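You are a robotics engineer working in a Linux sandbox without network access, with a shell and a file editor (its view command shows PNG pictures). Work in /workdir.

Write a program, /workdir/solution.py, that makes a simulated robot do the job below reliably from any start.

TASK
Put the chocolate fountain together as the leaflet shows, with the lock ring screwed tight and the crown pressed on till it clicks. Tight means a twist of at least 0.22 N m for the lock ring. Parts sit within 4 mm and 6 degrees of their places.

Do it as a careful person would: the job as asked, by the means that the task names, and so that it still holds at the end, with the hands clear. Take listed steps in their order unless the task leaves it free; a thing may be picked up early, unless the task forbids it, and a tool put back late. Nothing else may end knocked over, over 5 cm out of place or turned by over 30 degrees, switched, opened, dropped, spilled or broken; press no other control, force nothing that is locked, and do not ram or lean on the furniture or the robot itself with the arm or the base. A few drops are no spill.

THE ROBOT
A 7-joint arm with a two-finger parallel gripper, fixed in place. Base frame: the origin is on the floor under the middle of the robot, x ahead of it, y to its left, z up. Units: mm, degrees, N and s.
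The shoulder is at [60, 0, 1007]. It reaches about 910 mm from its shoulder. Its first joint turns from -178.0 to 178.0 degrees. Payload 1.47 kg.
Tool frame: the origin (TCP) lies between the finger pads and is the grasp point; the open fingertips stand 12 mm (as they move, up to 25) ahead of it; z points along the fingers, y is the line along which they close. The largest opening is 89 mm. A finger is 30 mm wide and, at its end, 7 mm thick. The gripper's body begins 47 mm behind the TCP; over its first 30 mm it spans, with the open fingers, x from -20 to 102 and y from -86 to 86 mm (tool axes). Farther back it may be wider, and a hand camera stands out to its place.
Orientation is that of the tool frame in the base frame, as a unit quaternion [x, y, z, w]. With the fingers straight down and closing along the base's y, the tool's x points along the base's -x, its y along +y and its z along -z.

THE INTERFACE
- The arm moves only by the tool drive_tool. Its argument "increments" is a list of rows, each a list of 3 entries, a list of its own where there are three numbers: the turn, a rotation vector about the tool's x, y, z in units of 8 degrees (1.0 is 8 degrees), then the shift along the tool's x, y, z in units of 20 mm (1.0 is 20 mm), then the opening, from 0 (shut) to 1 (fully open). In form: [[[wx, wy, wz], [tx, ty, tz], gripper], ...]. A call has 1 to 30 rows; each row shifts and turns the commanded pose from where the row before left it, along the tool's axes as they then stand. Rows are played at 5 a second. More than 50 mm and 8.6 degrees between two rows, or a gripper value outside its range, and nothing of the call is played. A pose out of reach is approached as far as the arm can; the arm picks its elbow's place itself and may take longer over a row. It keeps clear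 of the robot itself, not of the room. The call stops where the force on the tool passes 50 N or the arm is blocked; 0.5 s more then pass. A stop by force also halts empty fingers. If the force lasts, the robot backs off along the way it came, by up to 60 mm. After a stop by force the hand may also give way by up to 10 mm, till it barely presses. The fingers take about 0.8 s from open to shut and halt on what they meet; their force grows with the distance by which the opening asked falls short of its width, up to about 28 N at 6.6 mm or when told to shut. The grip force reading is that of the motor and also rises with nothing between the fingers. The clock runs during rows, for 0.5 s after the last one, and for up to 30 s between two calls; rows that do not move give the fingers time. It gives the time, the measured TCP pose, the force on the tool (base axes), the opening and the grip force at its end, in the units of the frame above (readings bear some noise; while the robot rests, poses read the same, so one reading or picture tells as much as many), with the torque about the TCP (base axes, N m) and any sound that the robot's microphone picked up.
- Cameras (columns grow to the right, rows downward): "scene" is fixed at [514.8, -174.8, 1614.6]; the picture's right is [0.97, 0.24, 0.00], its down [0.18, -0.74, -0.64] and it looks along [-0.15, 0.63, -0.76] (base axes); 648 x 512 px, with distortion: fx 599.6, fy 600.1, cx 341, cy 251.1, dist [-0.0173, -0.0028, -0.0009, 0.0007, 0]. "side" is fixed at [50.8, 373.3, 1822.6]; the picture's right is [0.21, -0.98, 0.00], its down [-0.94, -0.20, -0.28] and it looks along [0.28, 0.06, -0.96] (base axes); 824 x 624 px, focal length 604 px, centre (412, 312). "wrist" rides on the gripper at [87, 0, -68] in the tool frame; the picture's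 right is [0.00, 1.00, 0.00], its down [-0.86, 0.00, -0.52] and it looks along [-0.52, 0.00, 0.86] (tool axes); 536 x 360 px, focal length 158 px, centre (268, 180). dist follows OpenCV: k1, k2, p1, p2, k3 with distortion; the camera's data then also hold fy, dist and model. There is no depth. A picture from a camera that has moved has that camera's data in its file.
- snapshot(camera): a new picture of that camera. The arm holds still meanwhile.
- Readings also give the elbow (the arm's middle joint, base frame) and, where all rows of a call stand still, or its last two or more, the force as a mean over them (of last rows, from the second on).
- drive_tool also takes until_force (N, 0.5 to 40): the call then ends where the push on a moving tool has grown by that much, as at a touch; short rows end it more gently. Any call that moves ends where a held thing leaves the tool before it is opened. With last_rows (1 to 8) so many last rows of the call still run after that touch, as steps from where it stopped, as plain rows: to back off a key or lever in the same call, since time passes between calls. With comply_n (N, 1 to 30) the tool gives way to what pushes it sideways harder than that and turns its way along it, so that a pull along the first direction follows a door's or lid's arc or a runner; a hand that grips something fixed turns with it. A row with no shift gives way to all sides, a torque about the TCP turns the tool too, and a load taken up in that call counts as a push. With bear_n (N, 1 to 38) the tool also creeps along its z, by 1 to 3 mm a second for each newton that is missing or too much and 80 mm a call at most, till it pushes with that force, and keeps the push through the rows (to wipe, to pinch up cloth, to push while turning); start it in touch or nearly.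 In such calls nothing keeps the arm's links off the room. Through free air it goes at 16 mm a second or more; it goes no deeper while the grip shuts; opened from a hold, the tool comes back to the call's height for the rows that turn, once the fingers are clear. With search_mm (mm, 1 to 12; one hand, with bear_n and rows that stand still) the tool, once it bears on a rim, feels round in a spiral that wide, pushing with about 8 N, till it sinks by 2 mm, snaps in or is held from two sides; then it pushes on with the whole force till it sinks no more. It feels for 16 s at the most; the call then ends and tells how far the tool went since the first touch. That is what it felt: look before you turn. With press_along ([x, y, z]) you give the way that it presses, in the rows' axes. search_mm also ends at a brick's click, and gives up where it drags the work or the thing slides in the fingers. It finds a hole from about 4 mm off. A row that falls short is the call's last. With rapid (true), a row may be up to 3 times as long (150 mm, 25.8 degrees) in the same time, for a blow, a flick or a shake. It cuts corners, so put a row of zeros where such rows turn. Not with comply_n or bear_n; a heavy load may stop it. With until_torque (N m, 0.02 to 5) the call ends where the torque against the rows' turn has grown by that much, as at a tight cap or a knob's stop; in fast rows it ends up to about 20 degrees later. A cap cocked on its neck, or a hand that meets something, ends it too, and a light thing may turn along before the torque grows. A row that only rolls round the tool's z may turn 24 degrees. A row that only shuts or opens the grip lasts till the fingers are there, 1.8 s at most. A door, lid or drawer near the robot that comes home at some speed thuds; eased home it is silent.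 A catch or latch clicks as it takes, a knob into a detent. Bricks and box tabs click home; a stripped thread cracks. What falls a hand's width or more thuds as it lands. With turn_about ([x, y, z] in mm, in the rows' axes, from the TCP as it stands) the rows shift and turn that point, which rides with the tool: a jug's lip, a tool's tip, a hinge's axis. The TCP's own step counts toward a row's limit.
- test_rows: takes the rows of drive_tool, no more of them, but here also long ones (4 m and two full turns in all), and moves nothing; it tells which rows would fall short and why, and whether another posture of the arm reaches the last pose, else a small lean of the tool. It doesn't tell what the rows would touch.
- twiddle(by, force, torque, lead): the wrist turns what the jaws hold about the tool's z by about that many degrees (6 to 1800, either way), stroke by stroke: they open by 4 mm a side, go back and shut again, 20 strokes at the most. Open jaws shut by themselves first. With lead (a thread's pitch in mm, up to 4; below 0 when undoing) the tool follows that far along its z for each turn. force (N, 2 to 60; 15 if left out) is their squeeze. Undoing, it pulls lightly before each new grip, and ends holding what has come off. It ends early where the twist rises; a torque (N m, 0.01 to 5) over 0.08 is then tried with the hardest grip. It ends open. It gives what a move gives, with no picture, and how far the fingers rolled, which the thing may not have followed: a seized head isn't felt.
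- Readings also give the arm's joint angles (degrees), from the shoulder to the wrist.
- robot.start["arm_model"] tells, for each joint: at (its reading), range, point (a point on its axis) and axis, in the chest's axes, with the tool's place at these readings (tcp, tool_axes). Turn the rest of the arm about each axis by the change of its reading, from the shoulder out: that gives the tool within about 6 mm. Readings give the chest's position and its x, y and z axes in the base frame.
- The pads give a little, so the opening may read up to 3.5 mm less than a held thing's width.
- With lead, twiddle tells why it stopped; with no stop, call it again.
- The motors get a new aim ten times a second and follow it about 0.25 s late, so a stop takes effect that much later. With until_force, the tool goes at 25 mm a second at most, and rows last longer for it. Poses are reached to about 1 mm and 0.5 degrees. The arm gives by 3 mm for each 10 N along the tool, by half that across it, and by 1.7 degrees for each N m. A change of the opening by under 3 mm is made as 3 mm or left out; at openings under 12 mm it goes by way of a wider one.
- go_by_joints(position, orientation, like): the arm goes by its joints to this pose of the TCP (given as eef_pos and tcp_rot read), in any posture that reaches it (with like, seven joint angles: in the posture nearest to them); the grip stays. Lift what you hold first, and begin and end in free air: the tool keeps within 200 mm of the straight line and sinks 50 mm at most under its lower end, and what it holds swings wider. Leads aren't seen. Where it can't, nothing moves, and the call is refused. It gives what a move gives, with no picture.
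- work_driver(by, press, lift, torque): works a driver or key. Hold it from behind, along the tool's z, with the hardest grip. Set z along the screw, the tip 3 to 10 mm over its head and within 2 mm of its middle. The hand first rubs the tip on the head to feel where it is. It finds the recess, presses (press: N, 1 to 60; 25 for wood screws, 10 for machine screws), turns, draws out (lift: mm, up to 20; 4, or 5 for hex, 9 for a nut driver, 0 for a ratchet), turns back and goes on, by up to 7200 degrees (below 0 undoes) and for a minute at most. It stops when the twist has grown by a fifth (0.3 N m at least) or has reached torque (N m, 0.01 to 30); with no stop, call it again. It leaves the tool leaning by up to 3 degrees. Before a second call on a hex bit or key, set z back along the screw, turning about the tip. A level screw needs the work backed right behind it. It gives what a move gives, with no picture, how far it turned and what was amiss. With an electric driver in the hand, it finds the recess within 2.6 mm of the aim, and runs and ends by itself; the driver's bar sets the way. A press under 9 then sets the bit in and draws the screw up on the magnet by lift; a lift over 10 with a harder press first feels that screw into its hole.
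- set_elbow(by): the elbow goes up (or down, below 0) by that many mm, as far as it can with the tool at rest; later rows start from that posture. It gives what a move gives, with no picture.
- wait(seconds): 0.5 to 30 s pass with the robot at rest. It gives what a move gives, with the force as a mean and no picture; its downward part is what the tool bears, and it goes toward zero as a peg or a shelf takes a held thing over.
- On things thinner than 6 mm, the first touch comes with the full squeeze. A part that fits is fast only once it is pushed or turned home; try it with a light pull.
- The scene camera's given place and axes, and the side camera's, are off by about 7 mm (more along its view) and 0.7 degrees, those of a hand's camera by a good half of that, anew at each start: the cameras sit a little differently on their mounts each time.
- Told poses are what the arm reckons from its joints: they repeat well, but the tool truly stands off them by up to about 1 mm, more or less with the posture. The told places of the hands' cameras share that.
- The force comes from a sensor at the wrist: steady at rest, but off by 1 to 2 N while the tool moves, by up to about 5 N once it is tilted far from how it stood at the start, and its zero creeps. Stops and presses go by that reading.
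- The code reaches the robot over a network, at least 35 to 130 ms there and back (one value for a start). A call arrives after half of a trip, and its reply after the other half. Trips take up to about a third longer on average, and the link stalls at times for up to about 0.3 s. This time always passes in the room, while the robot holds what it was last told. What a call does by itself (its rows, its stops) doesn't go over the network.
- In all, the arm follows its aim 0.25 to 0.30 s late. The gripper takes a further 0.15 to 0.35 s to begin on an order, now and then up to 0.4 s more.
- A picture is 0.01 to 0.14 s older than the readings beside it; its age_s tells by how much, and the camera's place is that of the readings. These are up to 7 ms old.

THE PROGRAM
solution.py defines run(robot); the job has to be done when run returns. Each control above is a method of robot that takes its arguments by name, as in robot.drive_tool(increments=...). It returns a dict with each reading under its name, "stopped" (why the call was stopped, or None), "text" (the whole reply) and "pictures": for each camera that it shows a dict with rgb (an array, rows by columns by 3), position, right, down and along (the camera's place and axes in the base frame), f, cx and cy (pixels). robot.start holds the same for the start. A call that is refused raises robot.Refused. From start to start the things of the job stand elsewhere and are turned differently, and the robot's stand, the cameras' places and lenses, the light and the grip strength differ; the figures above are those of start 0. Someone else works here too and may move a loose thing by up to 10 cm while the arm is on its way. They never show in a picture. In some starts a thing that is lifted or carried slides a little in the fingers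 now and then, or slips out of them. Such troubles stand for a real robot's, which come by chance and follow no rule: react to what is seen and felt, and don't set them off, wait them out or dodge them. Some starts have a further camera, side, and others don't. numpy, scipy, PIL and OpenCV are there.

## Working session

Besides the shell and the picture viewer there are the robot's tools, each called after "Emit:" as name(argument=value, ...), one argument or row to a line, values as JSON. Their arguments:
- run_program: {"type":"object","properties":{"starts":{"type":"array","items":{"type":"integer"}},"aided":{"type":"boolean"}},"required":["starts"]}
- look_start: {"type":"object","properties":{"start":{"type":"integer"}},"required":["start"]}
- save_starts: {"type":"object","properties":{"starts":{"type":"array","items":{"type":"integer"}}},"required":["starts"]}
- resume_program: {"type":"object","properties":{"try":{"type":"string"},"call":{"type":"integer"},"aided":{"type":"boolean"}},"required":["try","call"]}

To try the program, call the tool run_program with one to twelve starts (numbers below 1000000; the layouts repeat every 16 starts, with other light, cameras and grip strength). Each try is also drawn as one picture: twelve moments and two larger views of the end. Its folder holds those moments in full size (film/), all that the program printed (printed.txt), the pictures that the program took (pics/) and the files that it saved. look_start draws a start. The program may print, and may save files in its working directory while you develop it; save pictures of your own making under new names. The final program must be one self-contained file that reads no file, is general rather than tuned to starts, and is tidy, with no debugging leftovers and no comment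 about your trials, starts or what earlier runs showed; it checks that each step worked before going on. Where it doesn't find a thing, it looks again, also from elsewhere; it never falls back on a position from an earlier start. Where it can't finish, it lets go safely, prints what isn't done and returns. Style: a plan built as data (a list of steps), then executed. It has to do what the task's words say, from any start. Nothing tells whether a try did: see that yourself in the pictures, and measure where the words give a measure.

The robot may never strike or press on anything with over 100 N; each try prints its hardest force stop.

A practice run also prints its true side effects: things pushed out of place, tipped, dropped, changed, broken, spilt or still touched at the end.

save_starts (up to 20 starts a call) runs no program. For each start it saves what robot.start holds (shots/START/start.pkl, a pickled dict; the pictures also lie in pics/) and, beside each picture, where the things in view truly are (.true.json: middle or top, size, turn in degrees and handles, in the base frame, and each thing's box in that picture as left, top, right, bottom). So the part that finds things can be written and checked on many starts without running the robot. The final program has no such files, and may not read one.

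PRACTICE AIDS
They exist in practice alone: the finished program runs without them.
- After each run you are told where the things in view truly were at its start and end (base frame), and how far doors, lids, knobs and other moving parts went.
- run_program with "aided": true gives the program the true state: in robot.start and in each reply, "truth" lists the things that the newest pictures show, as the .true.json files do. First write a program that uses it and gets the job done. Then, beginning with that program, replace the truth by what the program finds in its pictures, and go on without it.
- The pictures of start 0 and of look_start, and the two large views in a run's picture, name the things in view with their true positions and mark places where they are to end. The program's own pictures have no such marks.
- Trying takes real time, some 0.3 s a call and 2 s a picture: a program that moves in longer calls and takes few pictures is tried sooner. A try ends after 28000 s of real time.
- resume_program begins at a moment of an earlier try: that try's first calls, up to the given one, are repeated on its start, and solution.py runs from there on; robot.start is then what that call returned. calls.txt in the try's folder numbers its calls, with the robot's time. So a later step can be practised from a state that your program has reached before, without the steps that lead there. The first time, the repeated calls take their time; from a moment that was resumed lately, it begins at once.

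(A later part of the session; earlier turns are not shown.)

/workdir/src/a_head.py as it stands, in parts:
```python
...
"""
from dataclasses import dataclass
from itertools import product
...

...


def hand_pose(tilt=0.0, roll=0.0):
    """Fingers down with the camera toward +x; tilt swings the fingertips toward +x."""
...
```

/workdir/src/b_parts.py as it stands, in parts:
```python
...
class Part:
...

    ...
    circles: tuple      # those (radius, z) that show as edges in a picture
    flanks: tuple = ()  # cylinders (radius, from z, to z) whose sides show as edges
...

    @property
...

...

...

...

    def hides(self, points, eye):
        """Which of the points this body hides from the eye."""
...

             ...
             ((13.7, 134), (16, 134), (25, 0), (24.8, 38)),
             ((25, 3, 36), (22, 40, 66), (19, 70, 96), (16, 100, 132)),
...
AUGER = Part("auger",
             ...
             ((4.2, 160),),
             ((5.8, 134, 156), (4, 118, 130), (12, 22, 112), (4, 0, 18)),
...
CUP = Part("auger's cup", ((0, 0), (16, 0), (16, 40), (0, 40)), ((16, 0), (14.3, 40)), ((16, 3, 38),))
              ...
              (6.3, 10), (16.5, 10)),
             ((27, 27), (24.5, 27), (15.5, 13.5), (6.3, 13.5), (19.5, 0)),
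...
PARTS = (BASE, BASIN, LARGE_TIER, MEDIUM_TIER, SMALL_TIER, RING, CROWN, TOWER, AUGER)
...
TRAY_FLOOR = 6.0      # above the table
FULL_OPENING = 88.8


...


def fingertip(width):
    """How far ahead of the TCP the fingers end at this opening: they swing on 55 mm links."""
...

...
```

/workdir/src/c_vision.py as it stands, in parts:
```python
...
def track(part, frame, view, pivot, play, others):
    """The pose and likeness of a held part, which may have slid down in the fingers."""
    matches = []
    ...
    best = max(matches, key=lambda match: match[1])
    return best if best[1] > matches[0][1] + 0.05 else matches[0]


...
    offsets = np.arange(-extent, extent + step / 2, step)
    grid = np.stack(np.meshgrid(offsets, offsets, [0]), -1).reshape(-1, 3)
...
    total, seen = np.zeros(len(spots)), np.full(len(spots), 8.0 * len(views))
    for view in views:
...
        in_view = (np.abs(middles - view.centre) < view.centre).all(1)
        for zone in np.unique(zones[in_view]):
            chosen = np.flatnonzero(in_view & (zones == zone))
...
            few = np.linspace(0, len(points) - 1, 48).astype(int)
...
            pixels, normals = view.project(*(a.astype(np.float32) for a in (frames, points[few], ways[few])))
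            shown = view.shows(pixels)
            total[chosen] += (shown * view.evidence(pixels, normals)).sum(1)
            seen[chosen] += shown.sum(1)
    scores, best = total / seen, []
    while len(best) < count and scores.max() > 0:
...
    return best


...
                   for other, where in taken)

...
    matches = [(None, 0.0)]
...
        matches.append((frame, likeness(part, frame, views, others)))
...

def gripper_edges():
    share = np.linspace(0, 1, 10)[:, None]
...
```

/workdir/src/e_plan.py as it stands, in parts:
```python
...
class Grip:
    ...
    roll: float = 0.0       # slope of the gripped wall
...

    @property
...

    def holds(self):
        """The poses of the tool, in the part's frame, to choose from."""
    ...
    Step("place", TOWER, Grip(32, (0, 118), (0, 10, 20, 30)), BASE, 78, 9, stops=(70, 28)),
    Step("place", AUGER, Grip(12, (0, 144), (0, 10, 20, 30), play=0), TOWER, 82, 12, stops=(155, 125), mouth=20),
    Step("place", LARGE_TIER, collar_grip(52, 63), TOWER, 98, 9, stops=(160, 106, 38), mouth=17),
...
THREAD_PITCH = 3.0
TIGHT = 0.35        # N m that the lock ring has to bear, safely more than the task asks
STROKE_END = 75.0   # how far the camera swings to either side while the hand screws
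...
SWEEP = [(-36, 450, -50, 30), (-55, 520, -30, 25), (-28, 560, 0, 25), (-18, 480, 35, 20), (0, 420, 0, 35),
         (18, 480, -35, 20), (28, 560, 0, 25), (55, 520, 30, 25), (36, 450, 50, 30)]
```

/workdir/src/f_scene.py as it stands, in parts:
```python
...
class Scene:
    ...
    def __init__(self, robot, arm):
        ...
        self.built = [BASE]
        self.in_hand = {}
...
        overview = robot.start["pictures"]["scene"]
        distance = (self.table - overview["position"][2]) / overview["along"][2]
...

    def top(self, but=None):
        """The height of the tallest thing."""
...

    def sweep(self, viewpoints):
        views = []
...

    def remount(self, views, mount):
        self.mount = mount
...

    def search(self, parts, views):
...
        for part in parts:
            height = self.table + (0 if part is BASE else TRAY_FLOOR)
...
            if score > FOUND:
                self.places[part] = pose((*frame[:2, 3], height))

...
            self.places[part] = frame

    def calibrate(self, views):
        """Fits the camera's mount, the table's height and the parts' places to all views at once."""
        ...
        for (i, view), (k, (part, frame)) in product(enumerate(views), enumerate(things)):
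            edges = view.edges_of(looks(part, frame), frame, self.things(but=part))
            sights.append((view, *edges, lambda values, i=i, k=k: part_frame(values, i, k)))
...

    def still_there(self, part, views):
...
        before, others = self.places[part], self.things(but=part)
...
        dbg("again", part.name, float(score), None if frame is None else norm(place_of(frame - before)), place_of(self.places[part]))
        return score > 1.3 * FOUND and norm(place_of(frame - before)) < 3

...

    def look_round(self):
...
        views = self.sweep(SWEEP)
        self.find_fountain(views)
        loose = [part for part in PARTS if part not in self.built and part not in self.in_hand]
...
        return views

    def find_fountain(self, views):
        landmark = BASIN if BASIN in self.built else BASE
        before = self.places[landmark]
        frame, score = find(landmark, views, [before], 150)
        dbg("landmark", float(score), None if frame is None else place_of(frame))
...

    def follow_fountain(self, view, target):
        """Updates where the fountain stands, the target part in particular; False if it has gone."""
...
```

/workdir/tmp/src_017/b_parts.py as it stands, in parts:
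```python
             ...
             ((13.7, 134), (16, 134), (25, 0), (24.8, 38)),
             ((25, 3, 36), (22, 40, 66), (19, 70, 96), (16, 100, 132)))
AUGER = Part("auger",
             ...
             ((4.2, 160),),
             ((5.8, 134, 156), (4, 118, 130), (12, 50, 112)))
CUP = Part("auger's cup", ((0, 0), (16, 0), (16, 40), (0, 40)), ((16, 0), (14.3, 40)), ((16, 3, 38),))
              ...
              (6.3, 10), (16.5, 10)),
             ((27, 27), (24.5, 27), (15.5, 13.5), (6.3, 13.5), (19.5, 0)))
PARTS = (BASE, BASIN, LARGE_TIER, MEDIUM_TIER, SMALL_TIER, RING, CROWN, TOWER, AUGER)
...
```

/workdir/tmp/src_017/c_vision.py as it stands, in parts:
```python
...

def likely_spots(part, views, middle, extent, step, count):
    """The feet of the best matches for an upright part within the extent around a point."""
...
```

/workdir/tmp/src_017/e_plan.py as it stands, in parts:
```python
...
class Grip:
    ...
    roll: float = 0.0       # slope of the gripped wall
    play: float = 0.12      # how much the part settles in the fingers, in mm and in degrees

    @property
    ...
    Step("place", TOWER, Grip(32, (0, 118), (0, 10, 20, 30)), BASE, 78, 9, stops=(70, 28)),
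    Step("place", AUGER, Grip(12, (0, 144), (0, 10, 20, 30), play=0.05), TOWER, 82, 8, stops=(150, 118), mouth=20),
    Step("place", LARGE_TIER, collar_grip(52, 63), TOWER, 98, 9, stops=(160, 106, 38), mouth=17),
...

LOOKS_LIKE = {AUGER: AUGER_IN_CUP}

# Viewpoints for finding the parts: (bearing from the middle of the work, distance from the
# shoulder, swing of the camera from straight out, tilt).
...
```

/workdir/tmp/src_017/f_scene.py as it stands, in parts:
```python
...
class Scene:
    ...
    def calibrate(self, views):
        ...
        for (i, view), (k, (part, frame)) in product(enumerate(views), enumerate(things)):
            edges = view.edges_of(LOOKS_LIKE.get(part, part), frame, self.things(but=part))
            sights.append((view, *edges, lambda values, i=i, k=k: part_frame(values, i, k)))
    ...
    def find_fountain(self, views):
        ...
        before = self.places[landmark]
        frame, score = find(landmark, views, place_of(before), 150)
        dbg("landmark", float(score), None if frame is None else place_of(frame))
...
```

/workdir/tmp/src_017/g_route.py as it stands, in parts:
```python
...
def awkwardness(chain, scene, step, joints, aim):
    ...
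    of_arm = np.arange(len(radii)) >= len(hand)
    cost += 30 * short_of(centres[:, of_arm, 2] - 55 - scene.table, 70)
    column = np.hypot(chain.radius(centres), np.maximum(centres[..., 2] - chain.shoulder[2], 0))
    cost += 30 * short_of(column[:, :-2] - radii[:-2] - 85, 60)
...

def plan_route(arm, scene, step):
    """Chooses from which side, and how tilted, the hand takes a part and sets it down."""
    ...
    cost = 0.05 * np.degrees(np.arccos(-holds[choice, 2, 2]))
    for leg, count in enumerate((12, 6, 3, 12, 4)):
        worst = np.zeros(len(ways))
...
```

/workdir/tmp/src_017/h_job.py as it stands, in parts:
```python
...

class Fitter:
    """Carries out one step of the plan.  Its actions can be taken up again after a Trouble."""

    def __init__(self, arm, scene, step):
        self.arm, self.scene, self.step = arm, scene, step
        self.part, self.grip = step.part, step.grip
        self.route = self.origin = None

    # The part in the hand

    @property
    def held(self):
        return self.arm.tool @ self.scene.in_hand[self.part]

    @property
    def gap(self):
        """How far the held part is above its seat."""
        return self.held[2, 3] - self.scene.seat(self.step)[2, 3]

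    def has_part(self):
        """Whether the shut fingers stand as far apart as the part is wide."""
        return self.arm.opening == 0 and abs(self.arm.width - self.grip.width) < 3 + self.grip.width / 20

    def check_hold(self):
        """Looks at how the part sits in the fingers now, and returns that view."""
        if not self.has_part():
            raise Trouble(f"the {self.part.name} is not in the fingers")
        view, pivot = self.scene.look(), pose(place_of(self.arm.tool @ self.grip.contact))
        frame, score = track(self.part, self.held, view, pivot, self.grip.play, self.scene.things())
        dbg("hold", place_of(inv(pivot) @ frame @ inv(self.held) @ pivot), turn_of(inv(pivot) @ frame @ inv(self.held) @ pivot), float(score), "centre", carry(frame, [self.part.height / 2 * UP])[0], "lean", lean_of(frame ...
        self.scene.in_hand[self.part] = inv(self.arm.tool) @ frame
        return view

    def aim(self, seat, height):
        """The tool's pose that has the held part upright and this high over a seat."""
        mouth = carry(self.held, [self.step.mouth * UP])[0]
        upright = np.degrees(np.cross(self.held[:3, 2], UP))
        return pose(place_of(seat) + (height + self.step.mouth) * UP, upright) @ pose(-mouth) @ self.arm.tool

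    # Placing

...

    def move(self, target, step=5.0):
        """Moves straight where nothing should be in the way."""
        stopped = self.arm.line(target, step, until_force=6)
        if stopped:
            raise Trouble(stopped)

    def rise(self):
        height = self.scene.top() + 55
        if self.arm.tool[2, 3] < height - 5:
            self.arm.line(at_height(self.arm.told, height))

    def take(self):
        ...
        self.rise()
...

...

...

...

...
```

View /workdir/tmp/a.png

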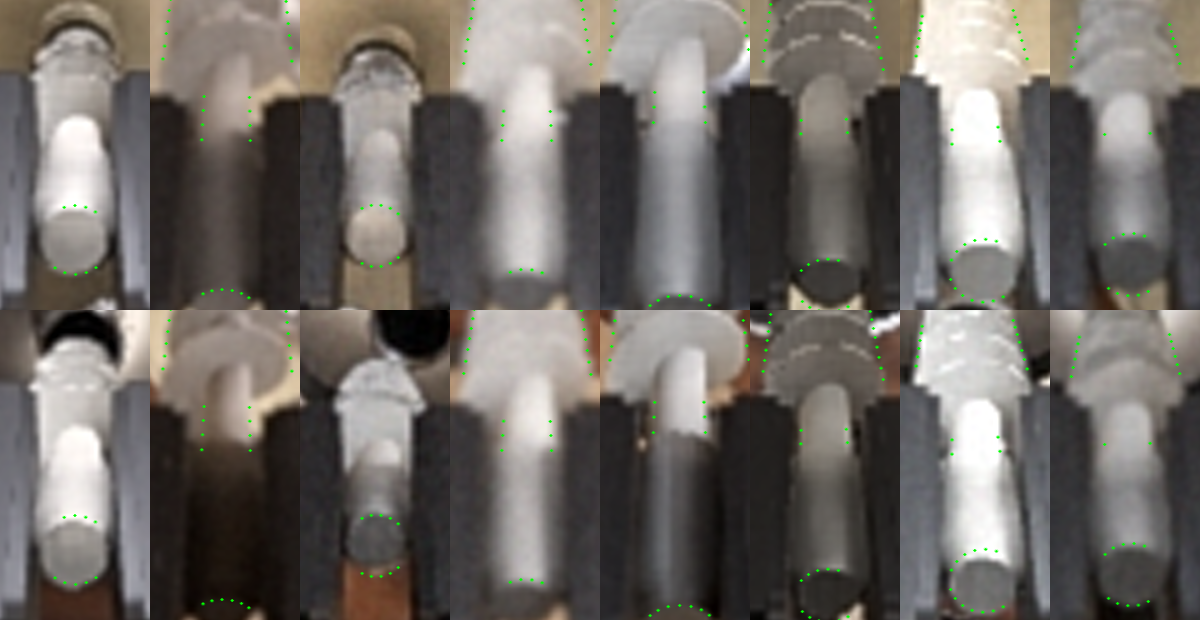

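```bash
cd /workdir && cp -r src tmp/src_017 && python3 - <<'EOF'
exec(open('dev/ed.py').read())
between('c_vision.py','def likely_spots','def gripper_edges','''def likely_poses(part, views, stance, extent, step, count):
    """The best rough matches, (pose, score) each, for a pose shifted level by up to the extent."""
    offsets = np.arange(-extent, extent + step / 2, step)
    grid = np.stack(np.meshgrid(offsets, offsets, [0]), -1).reshape(-1, 3)
    spots, turn = place_of(stance) + grid[norm(grid, axis=1) <= extent], pose(turn=turn_of(stance))
    total, seen = np.zeros(len(spots)), np.full(len(spots), 8.0 * len(views))
    for view in views:
        to_eye = carry(inv(turn), place_of(view.camera) - spots)
        zones = norm(to_eye[:, :2], axis=1) // 30 + 1j * (to_eye[:, 2] // 30)
        middles = view.pixels(carry(inv(view.camera), spots + part.middle(turn)))
        in_view = (np.abs(middles - view.centre) < view.centre).all(1)
        for zone in np.unique(zones[in_view]):
            chosen = np.flatnonzero(in_view & (zones == zone))
            points, ways = part.edges(30 * np.array([zone.real + 0.5, 0, zone.imag + 0.5]))
            few = np.linspace(0, len(points) - 1, 48).astype(int)
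            frames = inv(view.camera) @ pose(spots[chosen]) @ turn @ spin(heading(to_eye[chosen]))
            pixels, normals = view.project(*(a.astype(np.float32) for a in (frames, points[few], ways[few])))
            shown = view.shows(pixels)
            total[chosen] += (shown * view.evidence(pixels, normals)).sum(1)
            seen[chosen] += shown.sum(1)
    scores, best = total / seen, []
    while len(best) < count and scores.max() > 0:
        spot = spots[scores.argmax()]
        best.append((pose(spot) @ turn, scores.max()))
        scores[norm(spots - spot, axis=1) < 3 * step] = 0
    return best


def find(part, views, stances, extent, others=(), taken=(), spread=(3, 3, 0.7, 0.01, 0.01, 0.01)):
    """The pose and likeness of the best match near any of the stances, clear of the things taken."""
    def is_clear(frame):
        return all(norm((part.middle(frame) - other.middle(where))[:2]) > other.radius + 5
                   for other, where in taken)

    step, count = (3.5, 15) if extent > 100 else (1.0, 2)
    rough = [match for stance in stances for match in likely_poses(part, views, stance, extent, step, count)]
    rough = sorted((match for match in rough if is_clear(match[0])), key=lambda match: -match[1])
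    matches = [(None, 0.0)]
    for frame, _ in rough[:count + len(stances) // 2]:
        frame = refine([(part, frame)], views, pose(part.middle(frame)), spread, others) @ frame
        matches.append((frame, likeness(part, frame, views, others)))
    return max(matches, key=lambda match: match[1])


''')
sub('b_parts.py','''    flanks: tuple = ()  # cylinders (radius, from z, to z) whose sides show as edges
''','''    flanks: tuple = ()  # cylinders (radius, from z, to z) whose sides show as edges
    leans: tuple = (0, 9, 18)  # of its axis, after a fall
''')
sub('b_parts.py','''    def hides(self''','''    def middle(self, frame):
        return place_of(frame) + frame[:3, 2] * self.height / 2

    def stances(self, spot):
        """The poses in which it may come to rest with its middle over a spot of the floor."""
        for lean in self.leans:
            sine, cosine = np.sin(np.radians(lean)), np.cos(np.radians(lean))
            height = max(r * sine + (self.height / 2 - z) * cosine for r, z in self.outline)
            for way in np.linspace(0, 360, int(36 * sine) + 1, endpoint=False):
                yield (pose(spot + height * UP) @ spin(way) @ pose(turn=(0, lean, 0)) @ spin(-way)
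                       @ pose(-self.height / 2 * UP))

    def hides(self''')
sub('b_parts.py','''(19, 70, 96), (16, 100, 132)))''','''(19, 70, 96), (16, 100, 132)),
             leans=(0, 93))''')
sub('b_parts.py','''(4, 118, 130), (12, 50, 112)))''','''(4, 118, 130), (12, 22, 112), (4, 0, 18)),
             leans=(90,))''')
sub('b_parts.py','''(6.3, 13.5), (19.5, 0)))''','''(6.3, 13.5), (19.5, 0)),
             leans=(0, 15, 75))''')
sub('e_plan.py','''    play: float = 0.12      # how much the part settles in the fingers, in mm and in degrees
''','''    play: float = 0.12      # how far the camera may correct the hold; 0 where the fingers hide it
''')
sub('e_plan.py','''play=0.05), TOWER, 82, 8, stops=(150, 118)''','''play=0), TOWER, 82, 12, stops=(155, 125)''')
sub('e_plan.py','TIGHT = 0.3 ','TIGHT = 0.35')
between('f_scene.py','    def search(','    def calibrate','''    def search(self, parts, views):
        """Looks for upright parts all over the table."""
        for part in parts:
            height = self.table + (0 if part is BASE else TRAY_FLOOR)
            middle = pose(self.arm.chain.point_at(500, self.bearing, height))
            frame, score = find(looks(part, middle), views, [middle], 650, self.things(), self.things())
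            dbg("search", part.name, float(score), None if frame is None else place_of(frame))
            if score > FOUND:
                self.places[part] = pose((*frame[:2, 3], height))

    def search_near(self, part, point, views):
        """Looks round a point for a part that may lean or lie."""
        stances = list(part.stances(np.array([*point[:2], self.table + TRAY_FLOOR / 2])))
        frame, score = find(part, views, stances, 180, self.things(), self.things(), spread=(3, 3, 3, 4, 4, 4))
        dbg("near", part.name, float(score), None if frame is None else (part.middle(frame).round(1), lean_of(frame).round(1)))
        if score > 1.5 * FOUND:
            self.places[part] = frame

''')
between('f_scene.py','    def still_there(','    def find_fountain','''    def still_there(self, part, views):
        """Whether a loose part is where it was; its place is made more exact on the way."""
        before, others = self.places[part], self.things(but=part)
        shape = looks(part, before)
        frame, score = find(shape, views, [before], 15, others)
        self.places[part] = refine([(shape, before)], views, pose(place_of(before)),
                                   (0.3, 0.3, 0.05, 0.01, 0.01, 0.01), others) @ before
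        dbg("again", part.name, float(score), None if frame is None else norm(place_of(frame - before)), place_of(self.places[part]))
        return score > 1.3 * FOUND and norm(place_of(frame - before)) < 3

    def is_home(self, step, views):
        """Whether the views show the step's part on its seat."""
        frame, score = find(step.part, views, [self.seat(step)], 3, self.things())
        dbg("placed", float(score), None if frame is None else place_of(frame - self.seat(step)))
        return score > FOUND

    def look_round(self):
        """Finds the fountain and the loose parts again; returns the views."""
        views = self.sweep(SWEEP)
        self.find_fountain(views)
        loose = [part for part in PARTS if part not in self.built and part not in self.in_hand]
        self.stayed = [part for part in loose if part in self.places and self.still_there(part, views)]
        gone = {part: self.places.pop(part) for part in loose if part in self.places and part not in self.stayed}
        for part, frame in gone.items():
            self.search_near(part, place_of(frame), views)
        self.search([part for part in loose if part not in self.places], views)
        return views

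''')
sub('f_scene.py','find(landmark, views, place_of(before), 150)','find(landmark, views, [before], 150)')
sub('f_scene.py','view.edges_of(LOOKS_LIKE.get(part, part), frame,','view.edges_of(looks(part, frame), frame,')
sub('f_scene.py','''        self.in_hand = {}
''','''        self.in_hand = {}
        self.stayed = [AUGER]
''')
sub('e_plan.py','''LOOKS_LIKE = {AUGER: AUGER_IN_CUP}

''','')
sub('b_parts.py','''def fingertip(''','''def looks(part, frame):
    """What a loose part looks like: the auger stands only in its cup."""
    return AUGER_IN_CUP if part is AUGER and not lies(frame) else part


def fingertip(''')
sub('a_head.py','''def hand_pose(''','''def lies(frame):
    return lean_of(frame) > 45


def hand_pose(''')
EOF
cat exp.sh; sed -n 1,200p src/f_scene.py | grep -n "LOOKS"
```

```text
#!/bin/bash
cd /workdir; cat src/[a-z]_*.py $1 dev/rec.py > solution.py; python3 -m py_compile solution.py
sed -i 's/^        self.chain = Chain(robot.start)$/        self.chain = Chain(robot.start) if "arm_model" in robot.start else None/' solution.py
```

```bash
cd /workdir && python3 - <<'EOF'
exec(open('dev/ed.py').read())
sub('a_head.py','from dataclasses import dataclass','from dataclasses import dataclass, replace')
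between('f_scene.py','    def sweep(','    def remount','''    def sweep(self, aside=0):
        """Takes a picture from each viewpoint, all of them turned aside by so many degrees."""
        views = []
        for offset, *rest in SWEEP:
            self.arm.travel(self.viewpoint(offset + aside, *rest))
            views.append(self.look())
        return views

    def survey(self):
        """Finds all parts, and from them where the camera sits on the hand."""
        offset, _, swing, _ = SWEEP[0]
        self.arm.unfold(self.rest_pose(), self.bearing + offset, swing)
        for aside in ASIDE:
            views = self.sweep(aside)
            self.remount(views, mount_from_fingers(views))
            for _ in range(2):
                self.search(self.missing(), views)
                self.calibrate(views)
            if not self.missing():
                return
        raise Trouble("not found: " + ", ".join(part.name for part in self.missing()))

''')
sub('f_scene.py','''    def sweep(''','''    def rest_pose(self):
        return raised(self.viewpoint(*SWEEP[0]), 50)

    def sweep(''')
sub('f_scene.py','''    def top(self''','''    def missing(self):
        return [part for part in PARTS if part not in self.places and part not in self.in_hand]

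    def lose(self, part):
        self.last_seen[part] = part.middle(self.places.pop(part))

    def top(self''')
between('f_scene.py','    def look_round(','    def find_fountain','''    def find_loose_parts(self, views, extent):
        """Finds the loose parts again, and returns those that have stayed where they were."""
        loose = [part for part in PARTS if part in self.places and part not in self.built]
        stayed = [part for part in loose if self.still_there(part, views)]
        for part in loose:
            if part not in stayed:
                self.lose(part)
        for part in self.missing():
            self.search_near(part, views, extent)
        self.search(self.missing(), views)
        return stayed

''')
between('f_scene.py','    def search_near(','        dbg("near"','''    def search_near(self, part, views, extent):
        """Looks round the place where a part was last seen; it may lean or lie there."""
        stances = list(part.stances(np.array([*self.last_seen[part][:2], self.table + TRAY_FLOOR / 2])))
        frame, score = find(part, views, stances, extent, self.things(), self.things(), (3, 3, 3, 4, 4, 4))
''')
sub('f_scene.py','        self.stayed = [AUGER]\n','        self.last_seen = {}\n')

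sub('g_route.py','''    cost += 30 * short_of(centres[:, of_arm, 2] - 55 - scene.table, 70)
''','''    of_body = np.flatnonzero(hand[:, 2] < -55)
    heights = centres[..., 2] - radii - scene.table
    cost += 30 * short_of(heights[:, of_arm], 70) + 60 * short_of(heights[:, of_body] - TRAY_RIM, 12)
''')
sub('b_parts.py','''FULL_OPENING =''','''TRAY_RIM = 16.0
FULL_OPENING =''')
between('g_route.py','def plan_route(','    for leg, count','''def plan_route(arm, scene, step, blocked):
    """Chooses from which side, and how tilted, the hand takes a part and sets it down.

    It avoids taking it in the way of the grasps that were blocked before.
    """
    chain, start, seat = arm.chain, scene.places[step.part], scene.seat(step)
    widest = 150 if max(step.grip.tilts) <= 30 else 90
    swings = np.linspace(-widest, widest, 13)
    holds = step.grip.holds()
    choice, first, second = map(np.array, zip(*product(range(len(holds)), swings, swings)))
    facing = heading(-start[2, :3]) + first / 4 if lies(start) else chain.bearing(place_of(start)) + first
    grasp = start @ spin(facing) @ holds[choice]
    seated = seat @ spin(chain.bearing(place_of(seat)) + second) @ holds[choice]
    over_seat = raised(seated, scene.top(but=step.part) + 20 - seat[2, 3])
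    ways = np.stack([at_height(grasp, scene.top() + 55), grasp, at_height(grasp, over_seat[:, 2, 3]),
                     over_seat, seated], 1)
    joints, here = np.tile(arm.joints, (len(ways), 1)), np.tile(arm.tool, (len(ways), 1, 1))
    cost = 0.05 * np.degrees(np.arccos(-holds[choice, 2, 2])) + 20 * np.abs(grasp[:, 2, 1] - seated[:, 2, 1])
    for tool in blocked:
        cost += 10 * (grasp[:, :3, 1] @ tool[:3, 1]) ** 8
''')

between('h_job.py','class Fitter','    def aim(','''class Fitter:
    """Carries out one step of the plan.  Its actions can be taken up again after a Trouble."""

    def __init__(self, arm, scene, step):
        self.arm, self.scene, self.step = arm, scene, step
        self.part, self.grip = step.part, step.grip
        self.route = None
        self.blocked = []
        self.sure = self.part is AUGER  # of where the part is: the auger's cup is fixed to the tray

    # The part in the hand

    @property
    def held(self):
        return self.arm.tool @ self.scene.in_hand[self.part]

    @property
    def gap(self):
        """How far the held part is above its seat."""
        return self.held[2, 3] - self.scene.seat(self.step)[2, 3]

    def has_part(self):
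        """Whether the shut fingers stand as far apart as the part is wide."""
        return self.arm.opening == 0 and abs(self.arm.width - self.grip.width) < 3.5 + self.grip.width / 25

    def check_hold(self):
        """Looks at how the part sits in the fingers now, and returns that view."""
        if not self.has_part():
            raise Trouble(f"the {self.part.name} is not in the fingers")
        view, pivot = self.scene.look(), pose(place_of(self.arm.tool @ self.grip.contact))
        if self.grip.play:
            frame = track(self.part, self.held, view, pivot, self.grip.play, self.scene.things())
            dbg("hold", place_of(inv(pivot) @ frame @ inv(self.held) @ pivot), turn_of(inv(pivot) @ frame @ inv(self.held) @ pivot), float(likeness(self.part, frame, [view], self.scene.things())), "centre", self.part.middle(frame), "lean", lean_of(frame))
            self.scene.in_hand[self.part] = inv(self.arm.tool) @ frame
        return view

''')
sub('c_vision.py','"""The pose and likeness of a held part,','"""The pose of a held part,')
sub('c_vision.py','return best if best[1] > matches[0][1] + 0.05 else matches[0]','return best[0] if best[1] > matches[0][1] + 0.05 else matches[0][0]')
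between('h_job.py','    # Placing','    def lower(','''    def move(self, target, step=5.0):
        """Moves straight where nothing should be in the way."""
        stopped = self.arm.line(target, step, until_force=6)
        if stopped:
            raise Trouble(stopped)

    def rise(self):
        height = self.scene.top() + 55
        if self.arm.tool[2, 3] < height - 5:
            self.arm.line(at_height(self.arm.told, height))

    # Placing

    def place(self):
        """Takes the part and lowers it onto the fountain."""
        arm, scene = self.arm, self.scene
        if self.has_part():
            self.move(at_height(arm.tool, self.route.over_seat[2, 3]))
        elif (self.route or self.part not in scene.places) and self.take_stock():
            return
        else:
            self.take()
            self.move(raised(arm.told, 45), step=10)
            self.check_hold()
            arm.travel(self.route.lifted)
        arm.travel(self.route.over_seat)
        for height in self.step.stops:
            self.line_up(height)
        self.lower()
        self.let_go()
        if not scene.build_in(self.step, [scene.look()]):
            raise Trouble(f"the {self.part.name} is not to be seen on its seat")

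    def take_stock(self):
        """Looks at everything anew after a mishap; returns whether the part is on its seat."""
        scene, part = self.scene, self.part
        if part in scene.in_hand:
            scene.places[part] = pose((*part.middle(self.held)[:2], scene.table + TRAY_FLOOR))
            scene.in_hand.clear()
        self.rise()
        self.arm.grip(FULL_OPENING)
        for aside in ASIDE:
            views = scene.sweep(aside)
            scene.find_fountain(views)
            if scene.build_in(self.step, views):
                return True
            self.sure = part in scene.find_loose_parts(views, 300 if aside else 150)
            if part in scene.places:
                return False
        raise Trouble(f"the {part.name} is not to be seen")

    def take(self):
        """Closes the fingers on the part, if it stays where it is all the way down."""
        arm, scene, part = self.arm, self.scene, self.part
        self.grip = self.step.grip.sideways() if lies(scene.places[part]) else self.step.grip
        self.route = plan_route(arm, scene, replace(self.step, grip=self.grip), self.blocked)
        hold = inv(scene.places[part]) @ self.route.grasp
        arm.travel(self.route.over_part)
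        arm.grip(self.grip.opening)
        for height in (part.height - self.grip.spot[1] + 30, 0):
            self.check_place()
            if arm.line(raised(scene.places[part] @ hold, height), 15 if height else 5, until_force=6):
                self.blocked.append(arm.tool)
                raise Trouble(f"the hand met something beside the {part.name}")
        self.check_place()
        self.close_on(hold)

    def check_place(self):
        if not self.scene.still_there(self.part, [self.scene.look()]) and not self.sure:
            raise Trouble(f"the {self.part.name} is not where it was")

    def close_on(self, hold):
        arm, scene, part = self.arm, self.scene, self.part
        if part is AUGER:
            scene.places.setdefault(CUP, scene.places[part])
        arm.grip(0)
        if not self.has_part():
            arm.grip(self.grip.opening)
            scene.lose(part)
            self.blocked.append(arm.tool)
            raise Trouble(f"the fingers missed the {part.name}")
        in_hand = inv(arm.tool) @ scene.places.pop(part)
        off_middle = (in_hand @ hold @ self.grip.contact)[1, 3]
        scene.in_hand[part] = pose((0, -off_middle, 0)) @ in_hand
        dbg("grasp err", place_of(in_hand @ hold), turn_of(in_hand @ hold), "width", arm.width)

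    def line_up(self, height):
        """Brings the part to this height over its seat, and corrects by what the camera sees."""
        scene, step = self.scene, self.step
        self.move(self.aim(scene.seat(step), height))
        if not scene.follow_fountain([self.check_hold()], step.onto):
            self.move(at_height(self.arm.told, self.route.over_seat[2, 3]))
            scene.find_fountain(scene.sweep())
            raise Trouble("the fountain was not where it had been")
        self.move(self.aim(scene.seat(step), height - 1))

''')
sub('h_job.py','''    def let_go(self, frame):''','''    def let_go(self):''')
sub('h_job.py','self.scene.places[self.part] = frame\n        self.rise()','self.scene.places[self.part] = self.scene.seat(self.step)\n        self.rise()')
sub('h_job.py','return self.let_go(scene.seat(self.step))','return self.let_go()')
sub('h_job.py','''        if not scene.follow_fountain(scene.look(), self.part):
            scene.look_round()''','''        if not scene.follow_fountain([scene.look()], self.part):
            scene.find_fountain(scene.sweep())''')
sub('h_job.py','Turns on degree by degree,','Turns on in small steps,')
sub('h_job.py','while len(twists) < 12 and','while len(twists) < 9 and')
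sub('h_job.py','self.arm.roll(1, 1, bear_n=4)','self.arm.roll(1.5, 1.5, bear_n=4)')
sub('h_job.py','''            arm.line(self.aim(self.origin, 50))
            arm.line(self.aim(self.origin, -10), step=2.5, until_force=5)''','''            arm.line(raised(self.route.grasp, -5), step=5, until_force=5)''')
sub('h_job.py','''            to_do.pop(0)
''','''            to_do.pop(0)
        carry_out(robot, lambda: arm.travel(scene.rest_pose()))
''')
between('f_scene.py','    def is_home(','    def find_loose_parts','''    def build_in(self, step, views):
        """Counts the step's part to the fountain if the views show it on its seat."""
        frame, score = find(step.part, views, [self.seat(step)], 3, self.things())
        dbg("placed", float(score), None if frame is None else place_of(frame - self.seat(step)))
        if score < FOUND:
            return False
        self.places[step.part] = self.seat(step)
        self.built.append(step.part)
        self.follow_fountain(views, step.part)
        return True

''')
s=open('src/f_scene.py').read(); i=s.index('    def follow_fountain')
s=s[:i]+s[i:].replace('[view]','views').replace('(self, view, target)','(self, views, target)')
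open('src/f_scene.py','w').write(s)
sub('e_plan.py','''    def holds(self):''','''    def sideways(self):
        """The same grip for a part that lies on its side."""
        return replace(self, tilts=(60, 75, 90), pad=(0, 7))

    def holds(self):''')
sub('e_plan.py','''(55, 520, 30, 25), (36, 450, 50, 30)]
''','''(55, 520, 30, 25), (36, 450, 50, 30)]
ASIDE = (0, 12, -12)  # turns of the whole sweep, for looking again from elsewhere
''')
EOF
./build.sh
cat > dev/bench_round.py <<'EOF'
exec(open('/workdir/dev/off.py').read())
import re
def rounds(runs):
    for path in sorted(sum([glob.glob(f'runs/{r}*') for r in runs],[])):
        sc,sh=calibrated(path); places=dict(sc.places); cur=[]; k=0
        for s in sh[9:]:
            for p,f in s['truth'].items():
                if norm(place_of(f-places[p]))>3: places[p]=f
            cur=cur+[s] if s['w']>86 else []
            if len(cur)==9:
                sc.places=dict(places); sc.in_hand={}; sc.last_seen={}
                sc.built=[p for p in PARTS if norm(place_of(places[p]-places[BASE])[:2])<5]
                k+=1
                if k<=2: yield path,cur[0]['i'],sc,[c['view'] for c in cur]
                cur=[]
if __name__=='__main__':
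  for path,n,sc,views in rounds(sys.argv[1:]):
    out=[]
    for step in PLAN:
        if step.action!='place' : continue
        if step.part is RING and TOWER in sc.built: continue
        seat=pose((*sc.places[BASE][:2,3],sc.places[BASE][2,3]+step.seat))
        f,s=find(step.part,views,[seat],3,sc.things())
        out.append(f"{step.part.name[:3]}{'+' if step.part in sc.built else '-'}{s:.2f}")
    print(path[5:],n,' '.join(out))
EOF
python3 dev/bench_round.py 016 017
```

```text
1285 solution.py
016_start1 34 bas-0.04 loc-0.05 tow-0.00 aug-0.00 lar-0.00 med-0.00 sma-0.00 cro-0.00
016_start1 258 bas+0.56 tow+0.24 aug+0.00 lar+0.40 med+0.25 sma-0.00 cro-0.00
016_start4 154 bas+0.49 tow+0.33 aug-0.00 lar-0.00 med-0.00 sma-0.00 cro-0.01
016_start5 270 bas+0.55 tow+0.26 aug+0.27 lar+0.37 med+0.31 sma-0.00 cro-0.00
017_start11 251 bas+0.52 tow+0.27 aug+0.25 lar+0.41 med+0.18 sma+0.23 cro-0.02
017_start12 170 bas+0.54 tow+0.32 aug+0.22 lar-0.06 med-0.08 sma-0.00 cro-0.00
017_start15 135 bas+0.44 loc+0.11 tow-0.00 aug-0.00 lar-0.00 med-0.00 sma-0.00 cro-0.00
017_start4 170 bas+0.50 tow+0.27 aug+0.20 lar-0.00 med-0.00 sma-0.00 cro-0.00
017_start4 229 bas+0.51 tow+0.22 aug+0.18 lar+0.40 med-0.00 sma-0.00 cro-0.00
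017_start6 225 bas+0.51 tow+0.22 aug+0.31 lar+0.35 med+0.29 sma-0.00 cro-0.00
```

```bash
cd /workdir && cat > tmp/b3.py <<'EOF'
__name__='x'
exec(open('/workdir/dev/bench_round.py').read())
k=0
for path,n,sc,views in rounds(['017','016_start1']):
    k+=1
    if k in (2,4,5,8): continue
    out=[]; st,_,_=load(path); t0=time.time()
    loose=[p for p in PARTS if p not in sc.built]
    for part in PARTS[1:]:
        true=part in loose
        spot=place_of(sc.places[part if true else loose[0]]).copy()+(20,30,0); spot[2]=sc.table+3
        oth=sc.things(but=part if true else None)
        f,s=find(part,views,list(part.stances(spot)),150,oth,oth,(3,3,3,4,4,4))
        if true: out.append(f"{part.name[:3]}:{s:.2f}"+(f"(l{lean_of(f):.1f} {(part.middle(f)-part.middle(sc.places[part])).round(1)})" if f is not None else ''))
        else: out.append(f"[{part.name[:3]} {s:.2f}]")
    print(path[5:],n,' '.join(out),'%.0fs'%(time.time()-t0),flush=True)
EOF
python3 tmp/b3.py
```

```text
016_start1 34 bas:0.52(l0.5 [ 0.  -0.   0.5]) lar:0.51(l0.0 [-0.1 -0.2 -0.2]) med:0.51(l0.1 [-0.2 -0.1 -0.3]) sma:0.50(l0.2 [-0.1 -0.1 -0.4]) loc:0.49(l0.4 [-0.3  0.3 -0.3]) cro:0.39(l3.3 [-0.3  0.8 -0.9]) tow:0.32(l0.3 [-0.8  1.5 -1.5]) aug:0.39(l91.8 [  47.2 -104.4  -73.6]) 67s
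017_start11 251 [bas 0.04] [lar 0.04] [med 0.03] [sma 0.04] [loc 0.11] cro:0.43(l1.0 [ 1.  -0.3 -0.1]) [tow 0.09] [aug 0.32] 80s
017_start4 170 [bas 0.01] lar:0.48(l0.3 [ 1.1  0.2 -0.4]) med:0.47(l0.9 [-0.2 -0.  -0. ]) sma:0.51(l0.8 [ 0.2 -0.4  0.1]) [loc 0.06] cro:0.39(l1.9 [ 0.1  0.5 -0.6]) [tow 0.09] [aug 0.28] 78s
017_start4 229 [bas 0.01] [lar 0.02] med:0.46(l0.5 [ 0.4  0.1 -0.6]) sma:0.51(l0.4 [ 0.3 -0.3 -0.4]) [loc 0.09] cro:0.41(l1.8 [-0.1  0.4 -0.9]) [tow 0.11] [aug 0.32] 90s
```

```bash
cd /workdir && python3 - <<'EOF'
exec(open('dev/ed.py').read())
between('f_scene.py','    def build_in(','    def find_loose_parts','''    def is_home(self, step, views):
        """Whether the views show the step's part on its seat."""
        frame, score = find(step.part, views, [self.seat(step)], 3, self.things())
        dbg("placed", float(score), None if frame is None else place_of(frame - self.seat(step)))
        return score > FOUND

    def build_in(self, step, views):
        """Counts the step's part to the fountain."""
        self.places[step.part] = self.seat(step)
        self.built.append(step.part)
        self.follow_fountain(views, step.part)

''')
sub('f_scene.py','''        if score > 1.5 * FOUND:
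            self.places[part] = frame
''','''        if score > 1.4 * FOUND:
            floor = min(self.table, self.table + TRAY_FLOOR, key=lambda height: abs(height - frame[2, 3]))
            level = part.radius * norm(frame[:2, 2]) < 2 and abs(floor - frame[2, 3]) < 3
            self.places[part] = pose((*part.middle(frame)[:2], floor)) if level else frame
''')
sub('h_job.py','''        self.let_go()
        if not scene.build_in(self.step, [scene.look()]):
            raise Trouble(f"the {self.part.name} is not to be seen on its seat")
''','''        self.let_go()
        self.felt_seat = True
        views = [scene.look()]
        if not scene.is_home(self.step, views):
            raise Trouble(f"the {self.part.name} is not to be seen on its seat")
        scene.build_in(self.step, views)
''')
sub('h_job.py','''            if scene.build_in(self.step, views):
                return True
            self.sure = part in scene.find_loose_parts(views, 300 if aside else 150)
            if part in scene.places:
                return False
        raise''','''            if not scene.is_home(self.step, views):
                self.sure = part in scene.find_loose_parts(views, 300 if aside else 150)
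                if part in scene.places:
                    self.felt_seat = False
                    return False
                if not self.felt_seat:
                    continue
            scene.build_in(self.step, views)
            return True
        raise''')
sub('h_job.py','''        self.blocked = []
''','''        self.blocked = []
        self.felt_seat = False
''')
EOF
cat > tmp/sab.py <<'EOF'


_check_hold = Fitter.check_hold
_done = set()


def _sab(self):
    view = _check_hold(self)
    arm, scene, part = self.arm, self.scene, self.part
    b = place_of(scene.places[BASE])
    key = min(SABOTAGE, key=lambda k: norm(b[:2] - k))
    if part.name in SABOTAGE[key] and part not in _done:
        _done.add(part)
        way, dist, lean, height = SABOTAGE[key][part.name]
        ang = scene.bearing + way
        u = np.array([np.cos(np.radians(ang)), np.sin(np.radians(ang)), 0])
        arm.line(raised(arm.told, 20))
        p = place_of(arm.told)
        arm.line(pose(p + dist * u, lean * np.cross(UP, u)) @ pose(-p) @ arm.told)
        arm.line(raised(arm.told, height - 65), until_force=5)
        arm.grip(self.grip.opening)
        arm.line(raised(arm.told, 100))
        arm.grip(0)
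        dbg("SABOTAGE", part.name)
        raise Trouble("sabotage " + part.name)
    return view


Fitter.check_hold = _sab
EOF
cat > tmp/s1.py <<'EOF'

SABOTAGE = {
    (398, 344): {"basin": (0, 70, 0, 45), "lock ring": (180, 75, 0, 30), "tower": (0, 60, 30, 20), "large tier": (0, 45, 0, 40),
                 "medium tier": (90, 50, 0, 50), "crown": (0, 70, 60, 30)},
    (323, 526): {"auger": (180, 50, 25, 45)},
    (377, 487): {"auger": (90, 50, 25, 45)},
    (493, -66): {"auger": (-130, 50, 25, 45)},
}
EOF
cat > sab.sh <<'EOF'
#!/bin/bash
cd /workdir; cat src/[a-z]_*.py $1 tmp/sab.py dev/rec.py > solution.py; python3 -m py_compile solution.py
EOF
chmod +x sab.sh; ./sab.sh tmp/s1.py
```

```text
(no output)
```

Emit:
run_program(
  starts=[8,10,13,12],
  aided=true,
)

```text
start 8: the program ran to its end; ended at 1131 s after 578 calls; force stops 0; side effects: none; picture: runs/018_start8/film.png
truly, at the start (base frame, mm): chocolate fountain base middle [398.0, 344.0, 804.0], turned -112.0 degrees; fountain basin middle [221.0, 611.0, 782.0], turned -142.0 degrees; fountain tower middle [98.0, 533.0, 828.0], turned -44.0 degrees; auger middle [635.0, 275.0, 841.0], turned -45.0 degrees; large fountain tier middle [700.0, 178.0, 777.0], turned -45.0 degrees; medium fountain tier middle [597.0, 61.0, 777.0], turned -45.0 degrees; small fountain tier middle [539.0, 173.0, 777.0], turned -45.0 degrees; lock ring middle [216.0, 419.0, 769.0], turned -44.0 degrees; fountain crown middle [157.0, 476.0, 774.0], turned -44.0 degrees; fountain basin tray middle [234.0, 555.0, 763.0], turned -44.0 degrees
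truly, at the end (base frame, mm): chocolate fountain base middle [398.0, 344.0, 804.0], turned -115.0 degrees; fountain basin middle [397.0, 345.0, 834.0], turned 169.0 degrees; fountain tower middle [398.0, 344.0, 900.0], turned -89.0 degrees; auger middle [398.0, 344.0, 917.0], turned -29.0 degrees; large fountain tier middle [398.0, 345.0, 869.0], turned 11.0 degrees; medium fountain tier middle [397.0, 345.0, 901.0], turned -4.0 degrees; small fountain tier middle [398.0, 345.0, 933.0], turned -23.0 degrees; lock ring middle [398.0, 344.0, 825.0], turned -136.0 degrees; fountain crown middle [398.0, 344.0, 970.0], turned -85.0 degrees; fountain tier tray middle [617.0, 152.0, 778.0], turned -45.0 degrees
trouble: sabotage basin
trouble: sabotage lock ring
lock ring tightened with 0.62 N m
trouble: stopped in row 5: the held thing left the tool; the commanded pose is now the measured one
trouble: sabotage tower
trouble: stopped in row 5: the held thing left the tool; the commanded pose is now the measured one
trouble: sabotage large tier
trouble: stopped in row 4: the held thing left the tool; the commanded pose is now the measured one
trouble: sabotage medium tier
trouble: sabotage crown
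the crown clicked
the fountain is put together

start 10: the program ran to its end; ended at 646 s after 296 calls; force stops 0; side effects: none; picture: runs/018_start10/film.png
truly, at the start (base frame, mm): chocolate fountain base middle [323.0, 526.0, 804.0], turned -179.0 degrees; fountain basin middle [137.0, 768.0, 782.0], turned -145.0 degrees; fountain tower middle [9.0, 677.0, 828.0], turned -45.0 degrees; auger middle [593.0, 423.0, 841.0], turned -53.0 degrees; large fountain tier middle [644.0, 318.0, 777.0], turned -53.0 degrees; medium fountain tier middle [526.0, 216.0, 777.0], turned -53.0 degrees; small fountain tier middle [484.0, 335.0, 777.0], turned -53.0 degrees; lock ring middle [125.0, 561.0, 769.0], turned -45.0 degrees; fountain crown middle [67.0, 619.0, 774.0], turned -45.0 degrees; fountain basin tray middle [145.0, 697.0, 763.0], turned -45.0 degrees
truly, at the end (base frame, mm): chocolate fountain base middle [323.0, 526.0, 804.0], turned 179.0 degrees; fountain basin middle [322.0, 526.0, 834.0], turned 170.0 degrees; fountain tower middle [322.0, 526.0, 900.0], turned -76.0 degrees; auger middle [542.0, 337.0, 772.0], turned -17.0 degrees; large fountain tier middle [644.0, 318.0, 777.0], turned -53.0 degrees; medium fountain tier middle [526.0, 216.0, 777.0], turned -53.0 degrees; small fountain tier middle [484.0, 335.0, 777.0], turned -53.0 degrees; lock ring middle [323.0, 526.0, 825.0], turned -71.0 degrees; fountain crown middle [67.0, 619.0, 774.0], turned -45.0 degrees; fountain tier tray middle [558.0, 303.0, 778.0], turned -53.0 degrees
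lock ring tightened with 0.58 N m
trouble: sabotage auger
trouble: the auger is not where it was
trouble: the auger is not where it was
trouble: the auger is not where it was
trouble: the auger is not where it was
trouble: the auger is not where it was
trouble: the auger is not where it was
not done: place the auger, place the large tier, place the medium tier, place the small tier, place the crown, press the crown

start 13: the program ran to its end; ended at 605 s after 356 calls; force stops 0; side effects: none; picture: runs/018_start13/film.png
truly, at the start (base frame, mm): chocolate fountain base middle [377.0, 487.0, 804.0], turned -83.0 degrees; fountain basin middle [163.0, 689.0, 782.0], turned -48.0 degrees; fountain tower middle [-15.0, 641.0, 828.0], turned -48.0 degrees; auger middle [567.0, 350.0, 841.0], turned -43.0 degrees; large fountain tier middle [636.0, 255.0, 777.0], turned -43.0 degrees; medium fountain tier middle [537.0, 134.0, 777.0], turned -43.0 degrees; small fountain tier middle [475.0, 244.0, 777.0], turned -43.0 degrees; lock ring middle [94.0, 518.0, 769.0], turned -48.0 degrees; fountain crown middle [40.0, 579.0, 774.0], turned -48.0 degrees; fountain basin tray middle [122.0, 653.0, 763.0], turned -48.0 degrees
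truly, at the end (base frame, mm): chocolate fountain base middle [377.0, 488.0, 804.0], turned -84.0 degrees; fountain basin middle [378.0, 487.0, 834.0], turned -100.0 degrees; fountain tower middle [378.0, 488.0, 900.0], turned -87.0 degrees; auger middle [568.0, 349.0, 841.0], turned -43.0 degrees; large fountain tier middle [636.0, 255.0, 777.0], turned -43.0 degrees; medium fountain tier middle [537.0, 134.0, 777.0], turned -43.0 degrees; small fountain tier middle [475.0, 244.0, 777.0], turned -43.0 degrees; lock ring middle [377.0, 488.0, 825.0], turned -84.0 degrees; fountain crown middle [40.0, 579.0, 774.0], turned -48.0 degrees; fountain tier tray middle [554.0, 226.0, 778.0], turned -43.0 degrees
lock ring tightened with 0.50 N m
trouble: sabotage auger
trouble: the auger is out of reach
trouble: the auger is out of reach
trouble: the auger is out of reach
trouble: the auger is out of reach
trouble: the auger is out of reach
trouble: the auger is out of reach
not done: place the auger, place the large tier, place the medium tier, place the small tier, place the crown, press the crown

start 12: the program ran to its end; ended at 528 s after 353 calls; force stops 0; side effects: none; picture: runs/018_start12/film.png
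truly, at the start (base frame, mm): chocolate fountain base middle [493.0, -66.0, 804.0], turned 50.0 degrees; fountain basin middle [493.0, 276.0, 782.0], turned -86.0 degrees; fountain tower middle [324.0, 347.0, 828.0], turned -86.0 degrees; auger middle [554.0, -269.0, 841.0], turned -90.0 degrees; large fountain tier middle [532.0, -384.0, 777.0], turned -90.0 degrees; medium fountain tier middle [376.0, -394.0, 777.0], turned -90.0 degrees; small fountain tier middle [414.0, -274.0, 777.0], turned -90.0 degrees; lock ring middle [334.0, 183.0, 769.0], turned -86.0 degrees; fountain crown middle [329.0, 265.0, 774.0], turned -86.0 degrees; fountain tier tray middle [454.0, -344.0, 778.0], turned -90.0 degrees
truly, at the end (base frame, mm): chocolate fountain base middle [492.0, -65.0, 804.0], turned 48.0 degrees; fountain basin middle [493.0, -66.0, 834.0], turned -105.0 degrees; fountain tower middle [492.0, -66.0, 900.0], turned -152.0 degrees; auger middle [560.0, -263.0, 840.0], turned -90.0 degrees; large fountain tier middle [532.0, -384.0, 777.0], turned -90.0 degrees; medium fountain tier middle [376.0, -394.0, 777.0], turned -90.0 degrees; small fountain tier middle [414.0, -274.0, 777.0], turned -90.0 degrees; lock ring middle [492.0, -65.0, 825.0], turned -104.0 degrees; fountain crown middle [329.0, 265.0, 774.0], turned -86.0 degrees; fountain tier tray middle [454.0, -344.0, 778.0], turned -90.0 degrees
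lock ring tightened with 0.50 N m
trouble: sabotage auger
trouble: the auger is out of reach
trouble: the auger is out of reach
trouble: the auger is out of reach
trouble: the auger is out of reach
trouble: the auger is out of reach
trouble: the auger is out of reach
not done: place the auger, place the large tier, place the medium tier, place the small tier, place the crown, press the crown
```

```bash
cd /workdir && python3 dev/sum.py 018_start8 | cut -c1-700; grep -n "> near\|> search\|SABO" runs/018_start8/trace.txt | tail -n +10 | sed 's/np.float64//; s/array//' | cut -c1-120; for s in 10 13 12; do echo; grep -A60 SABOTAGE runs/018_start$s/trace.txt | grep "auger" | head -7 | sed 's/np.float64//; s/array//' | cut -c1-150; done
cat > tmp/b4.py <<'EOF'
__name__='x'
exec(open('/workdir/dev/bench_round.py').read())
rows=[]
for r,c in (('018_start10',(552,357,790)),('018_start12',(560,-263,830))):
    path,n,sc,views=next(rounds([r]))
    rows.append(np.hstack([crop(v,RING,pose(c),[],half=50,z=3,draw=False) for v in views[:4]]))
cv2.imwrite('tmp/a.png',np.vstack(rows))
EOF
python3 tmp/b4.py
```

```text
018_start8 |bas@19 [#36  sabotage basin] L0 2 L55 |loc@80 [#97  sabotage lock ring] L3 3 L36 |screw@141 0 |tow@179 [#189   5: the held thing left the tool] L4 [#226  sabotage tower] L3 -1 L38 |aug@270 [#282   5: the held thing left the tool] L0 -0 L22 |lar@326 [#343  sabotage large tier] L11 -1 L53 |med@390 [#400   4: the held thing left the tool] L0 [#437  sabotage medium tier] L0 1 L30 |sma@484 1 L22 |cro@508 [#525  sabotage crown] L5 -1 L37 |press@569 1 <snap> 1
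55:   > SABOTAGE basin
87:   > near basin 0.51 (([262.5, 660.9, 781.4]), (0.8))
150:   > SABOTAGE lock ring
181:   > near lock ring 0.39 (([171.6, 351.5, 772.1]), (21.4))
330:   > SABOTAGE tower
360:   > near tower 0.37 (([101.4, 536.5, 826.5]), (0.3))
503:   > SABOTAGE large tier
531:   > near large tier 0.46 (([722.9, 215.8, 783. ]), (6.1))
640:   > SABOTAGE medium tier
667:   > near medium tier 0.51 (([553.2,  81.3, 776.2]), (0.7))
668:   > near small tier 0.5 (([538.2, 181.2, 776.6]), (0.4))
775:   > SABOTAGE crown
800:   > near crown 0.48 (([167.2, 504.9, 773.2]), (3.7))

   > SABOTAGE auger
PRINT trouble: sabotage auger
#153 snap  {'auger': ([542.0, 337.0], 758.0, -17.0, 90)}
   > again auger 0.26 17.1 [583.21 408.51 760.46]
   > near auger 0.33 (([682.6, 395.1, 764.5]), (91.7))
   > route auger 2 -90.0 -60.0 144.27 [ 72.  28.  21. 113. -99.  95. 138.]
   > again auger 0.29 13.37 [728.7  329.76 766.86]

   > SABOTAGE auger
PRINT trouble: sabotage auger
#153 snap  {'auger': ([568.0, 349.0], 761.0, -43.0, 1)}
   > again auger 0.46 16.92 [555.55 360.6  760.63]
   > near auger 0.27 (([698.6, 328.8, 773.1]), (87.0))
   > route auger 2 75.0 -45.0 167.83 [  77.   16.    3.  127. -108.   78.  145.]
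   > route auger 2 75.0 -60.0 168.78 [ 86.  26.  -3. 114. -92.  87. 139.]

   > SABOTAGE auger
PRINT trouble: sabotage auger
#150 snap  {'auger': ([560.0, -263.0], 759.0, -90.0, 10)}
   > again auger 0.1 18.11 [ 543.25 -282.64  761.5 ]
   > near auger 0.31 (([ 614.4, -393.9,  768.1]), (88.4))
   > route auger 2 75.0 -90.0 101.8 [ 11.  29.  16. 109. -68. 118. 145.]
   > route auger 2 75.0 -75.0 102.14 [  4.  20.  26. 124. -77. 110. 146.]
```

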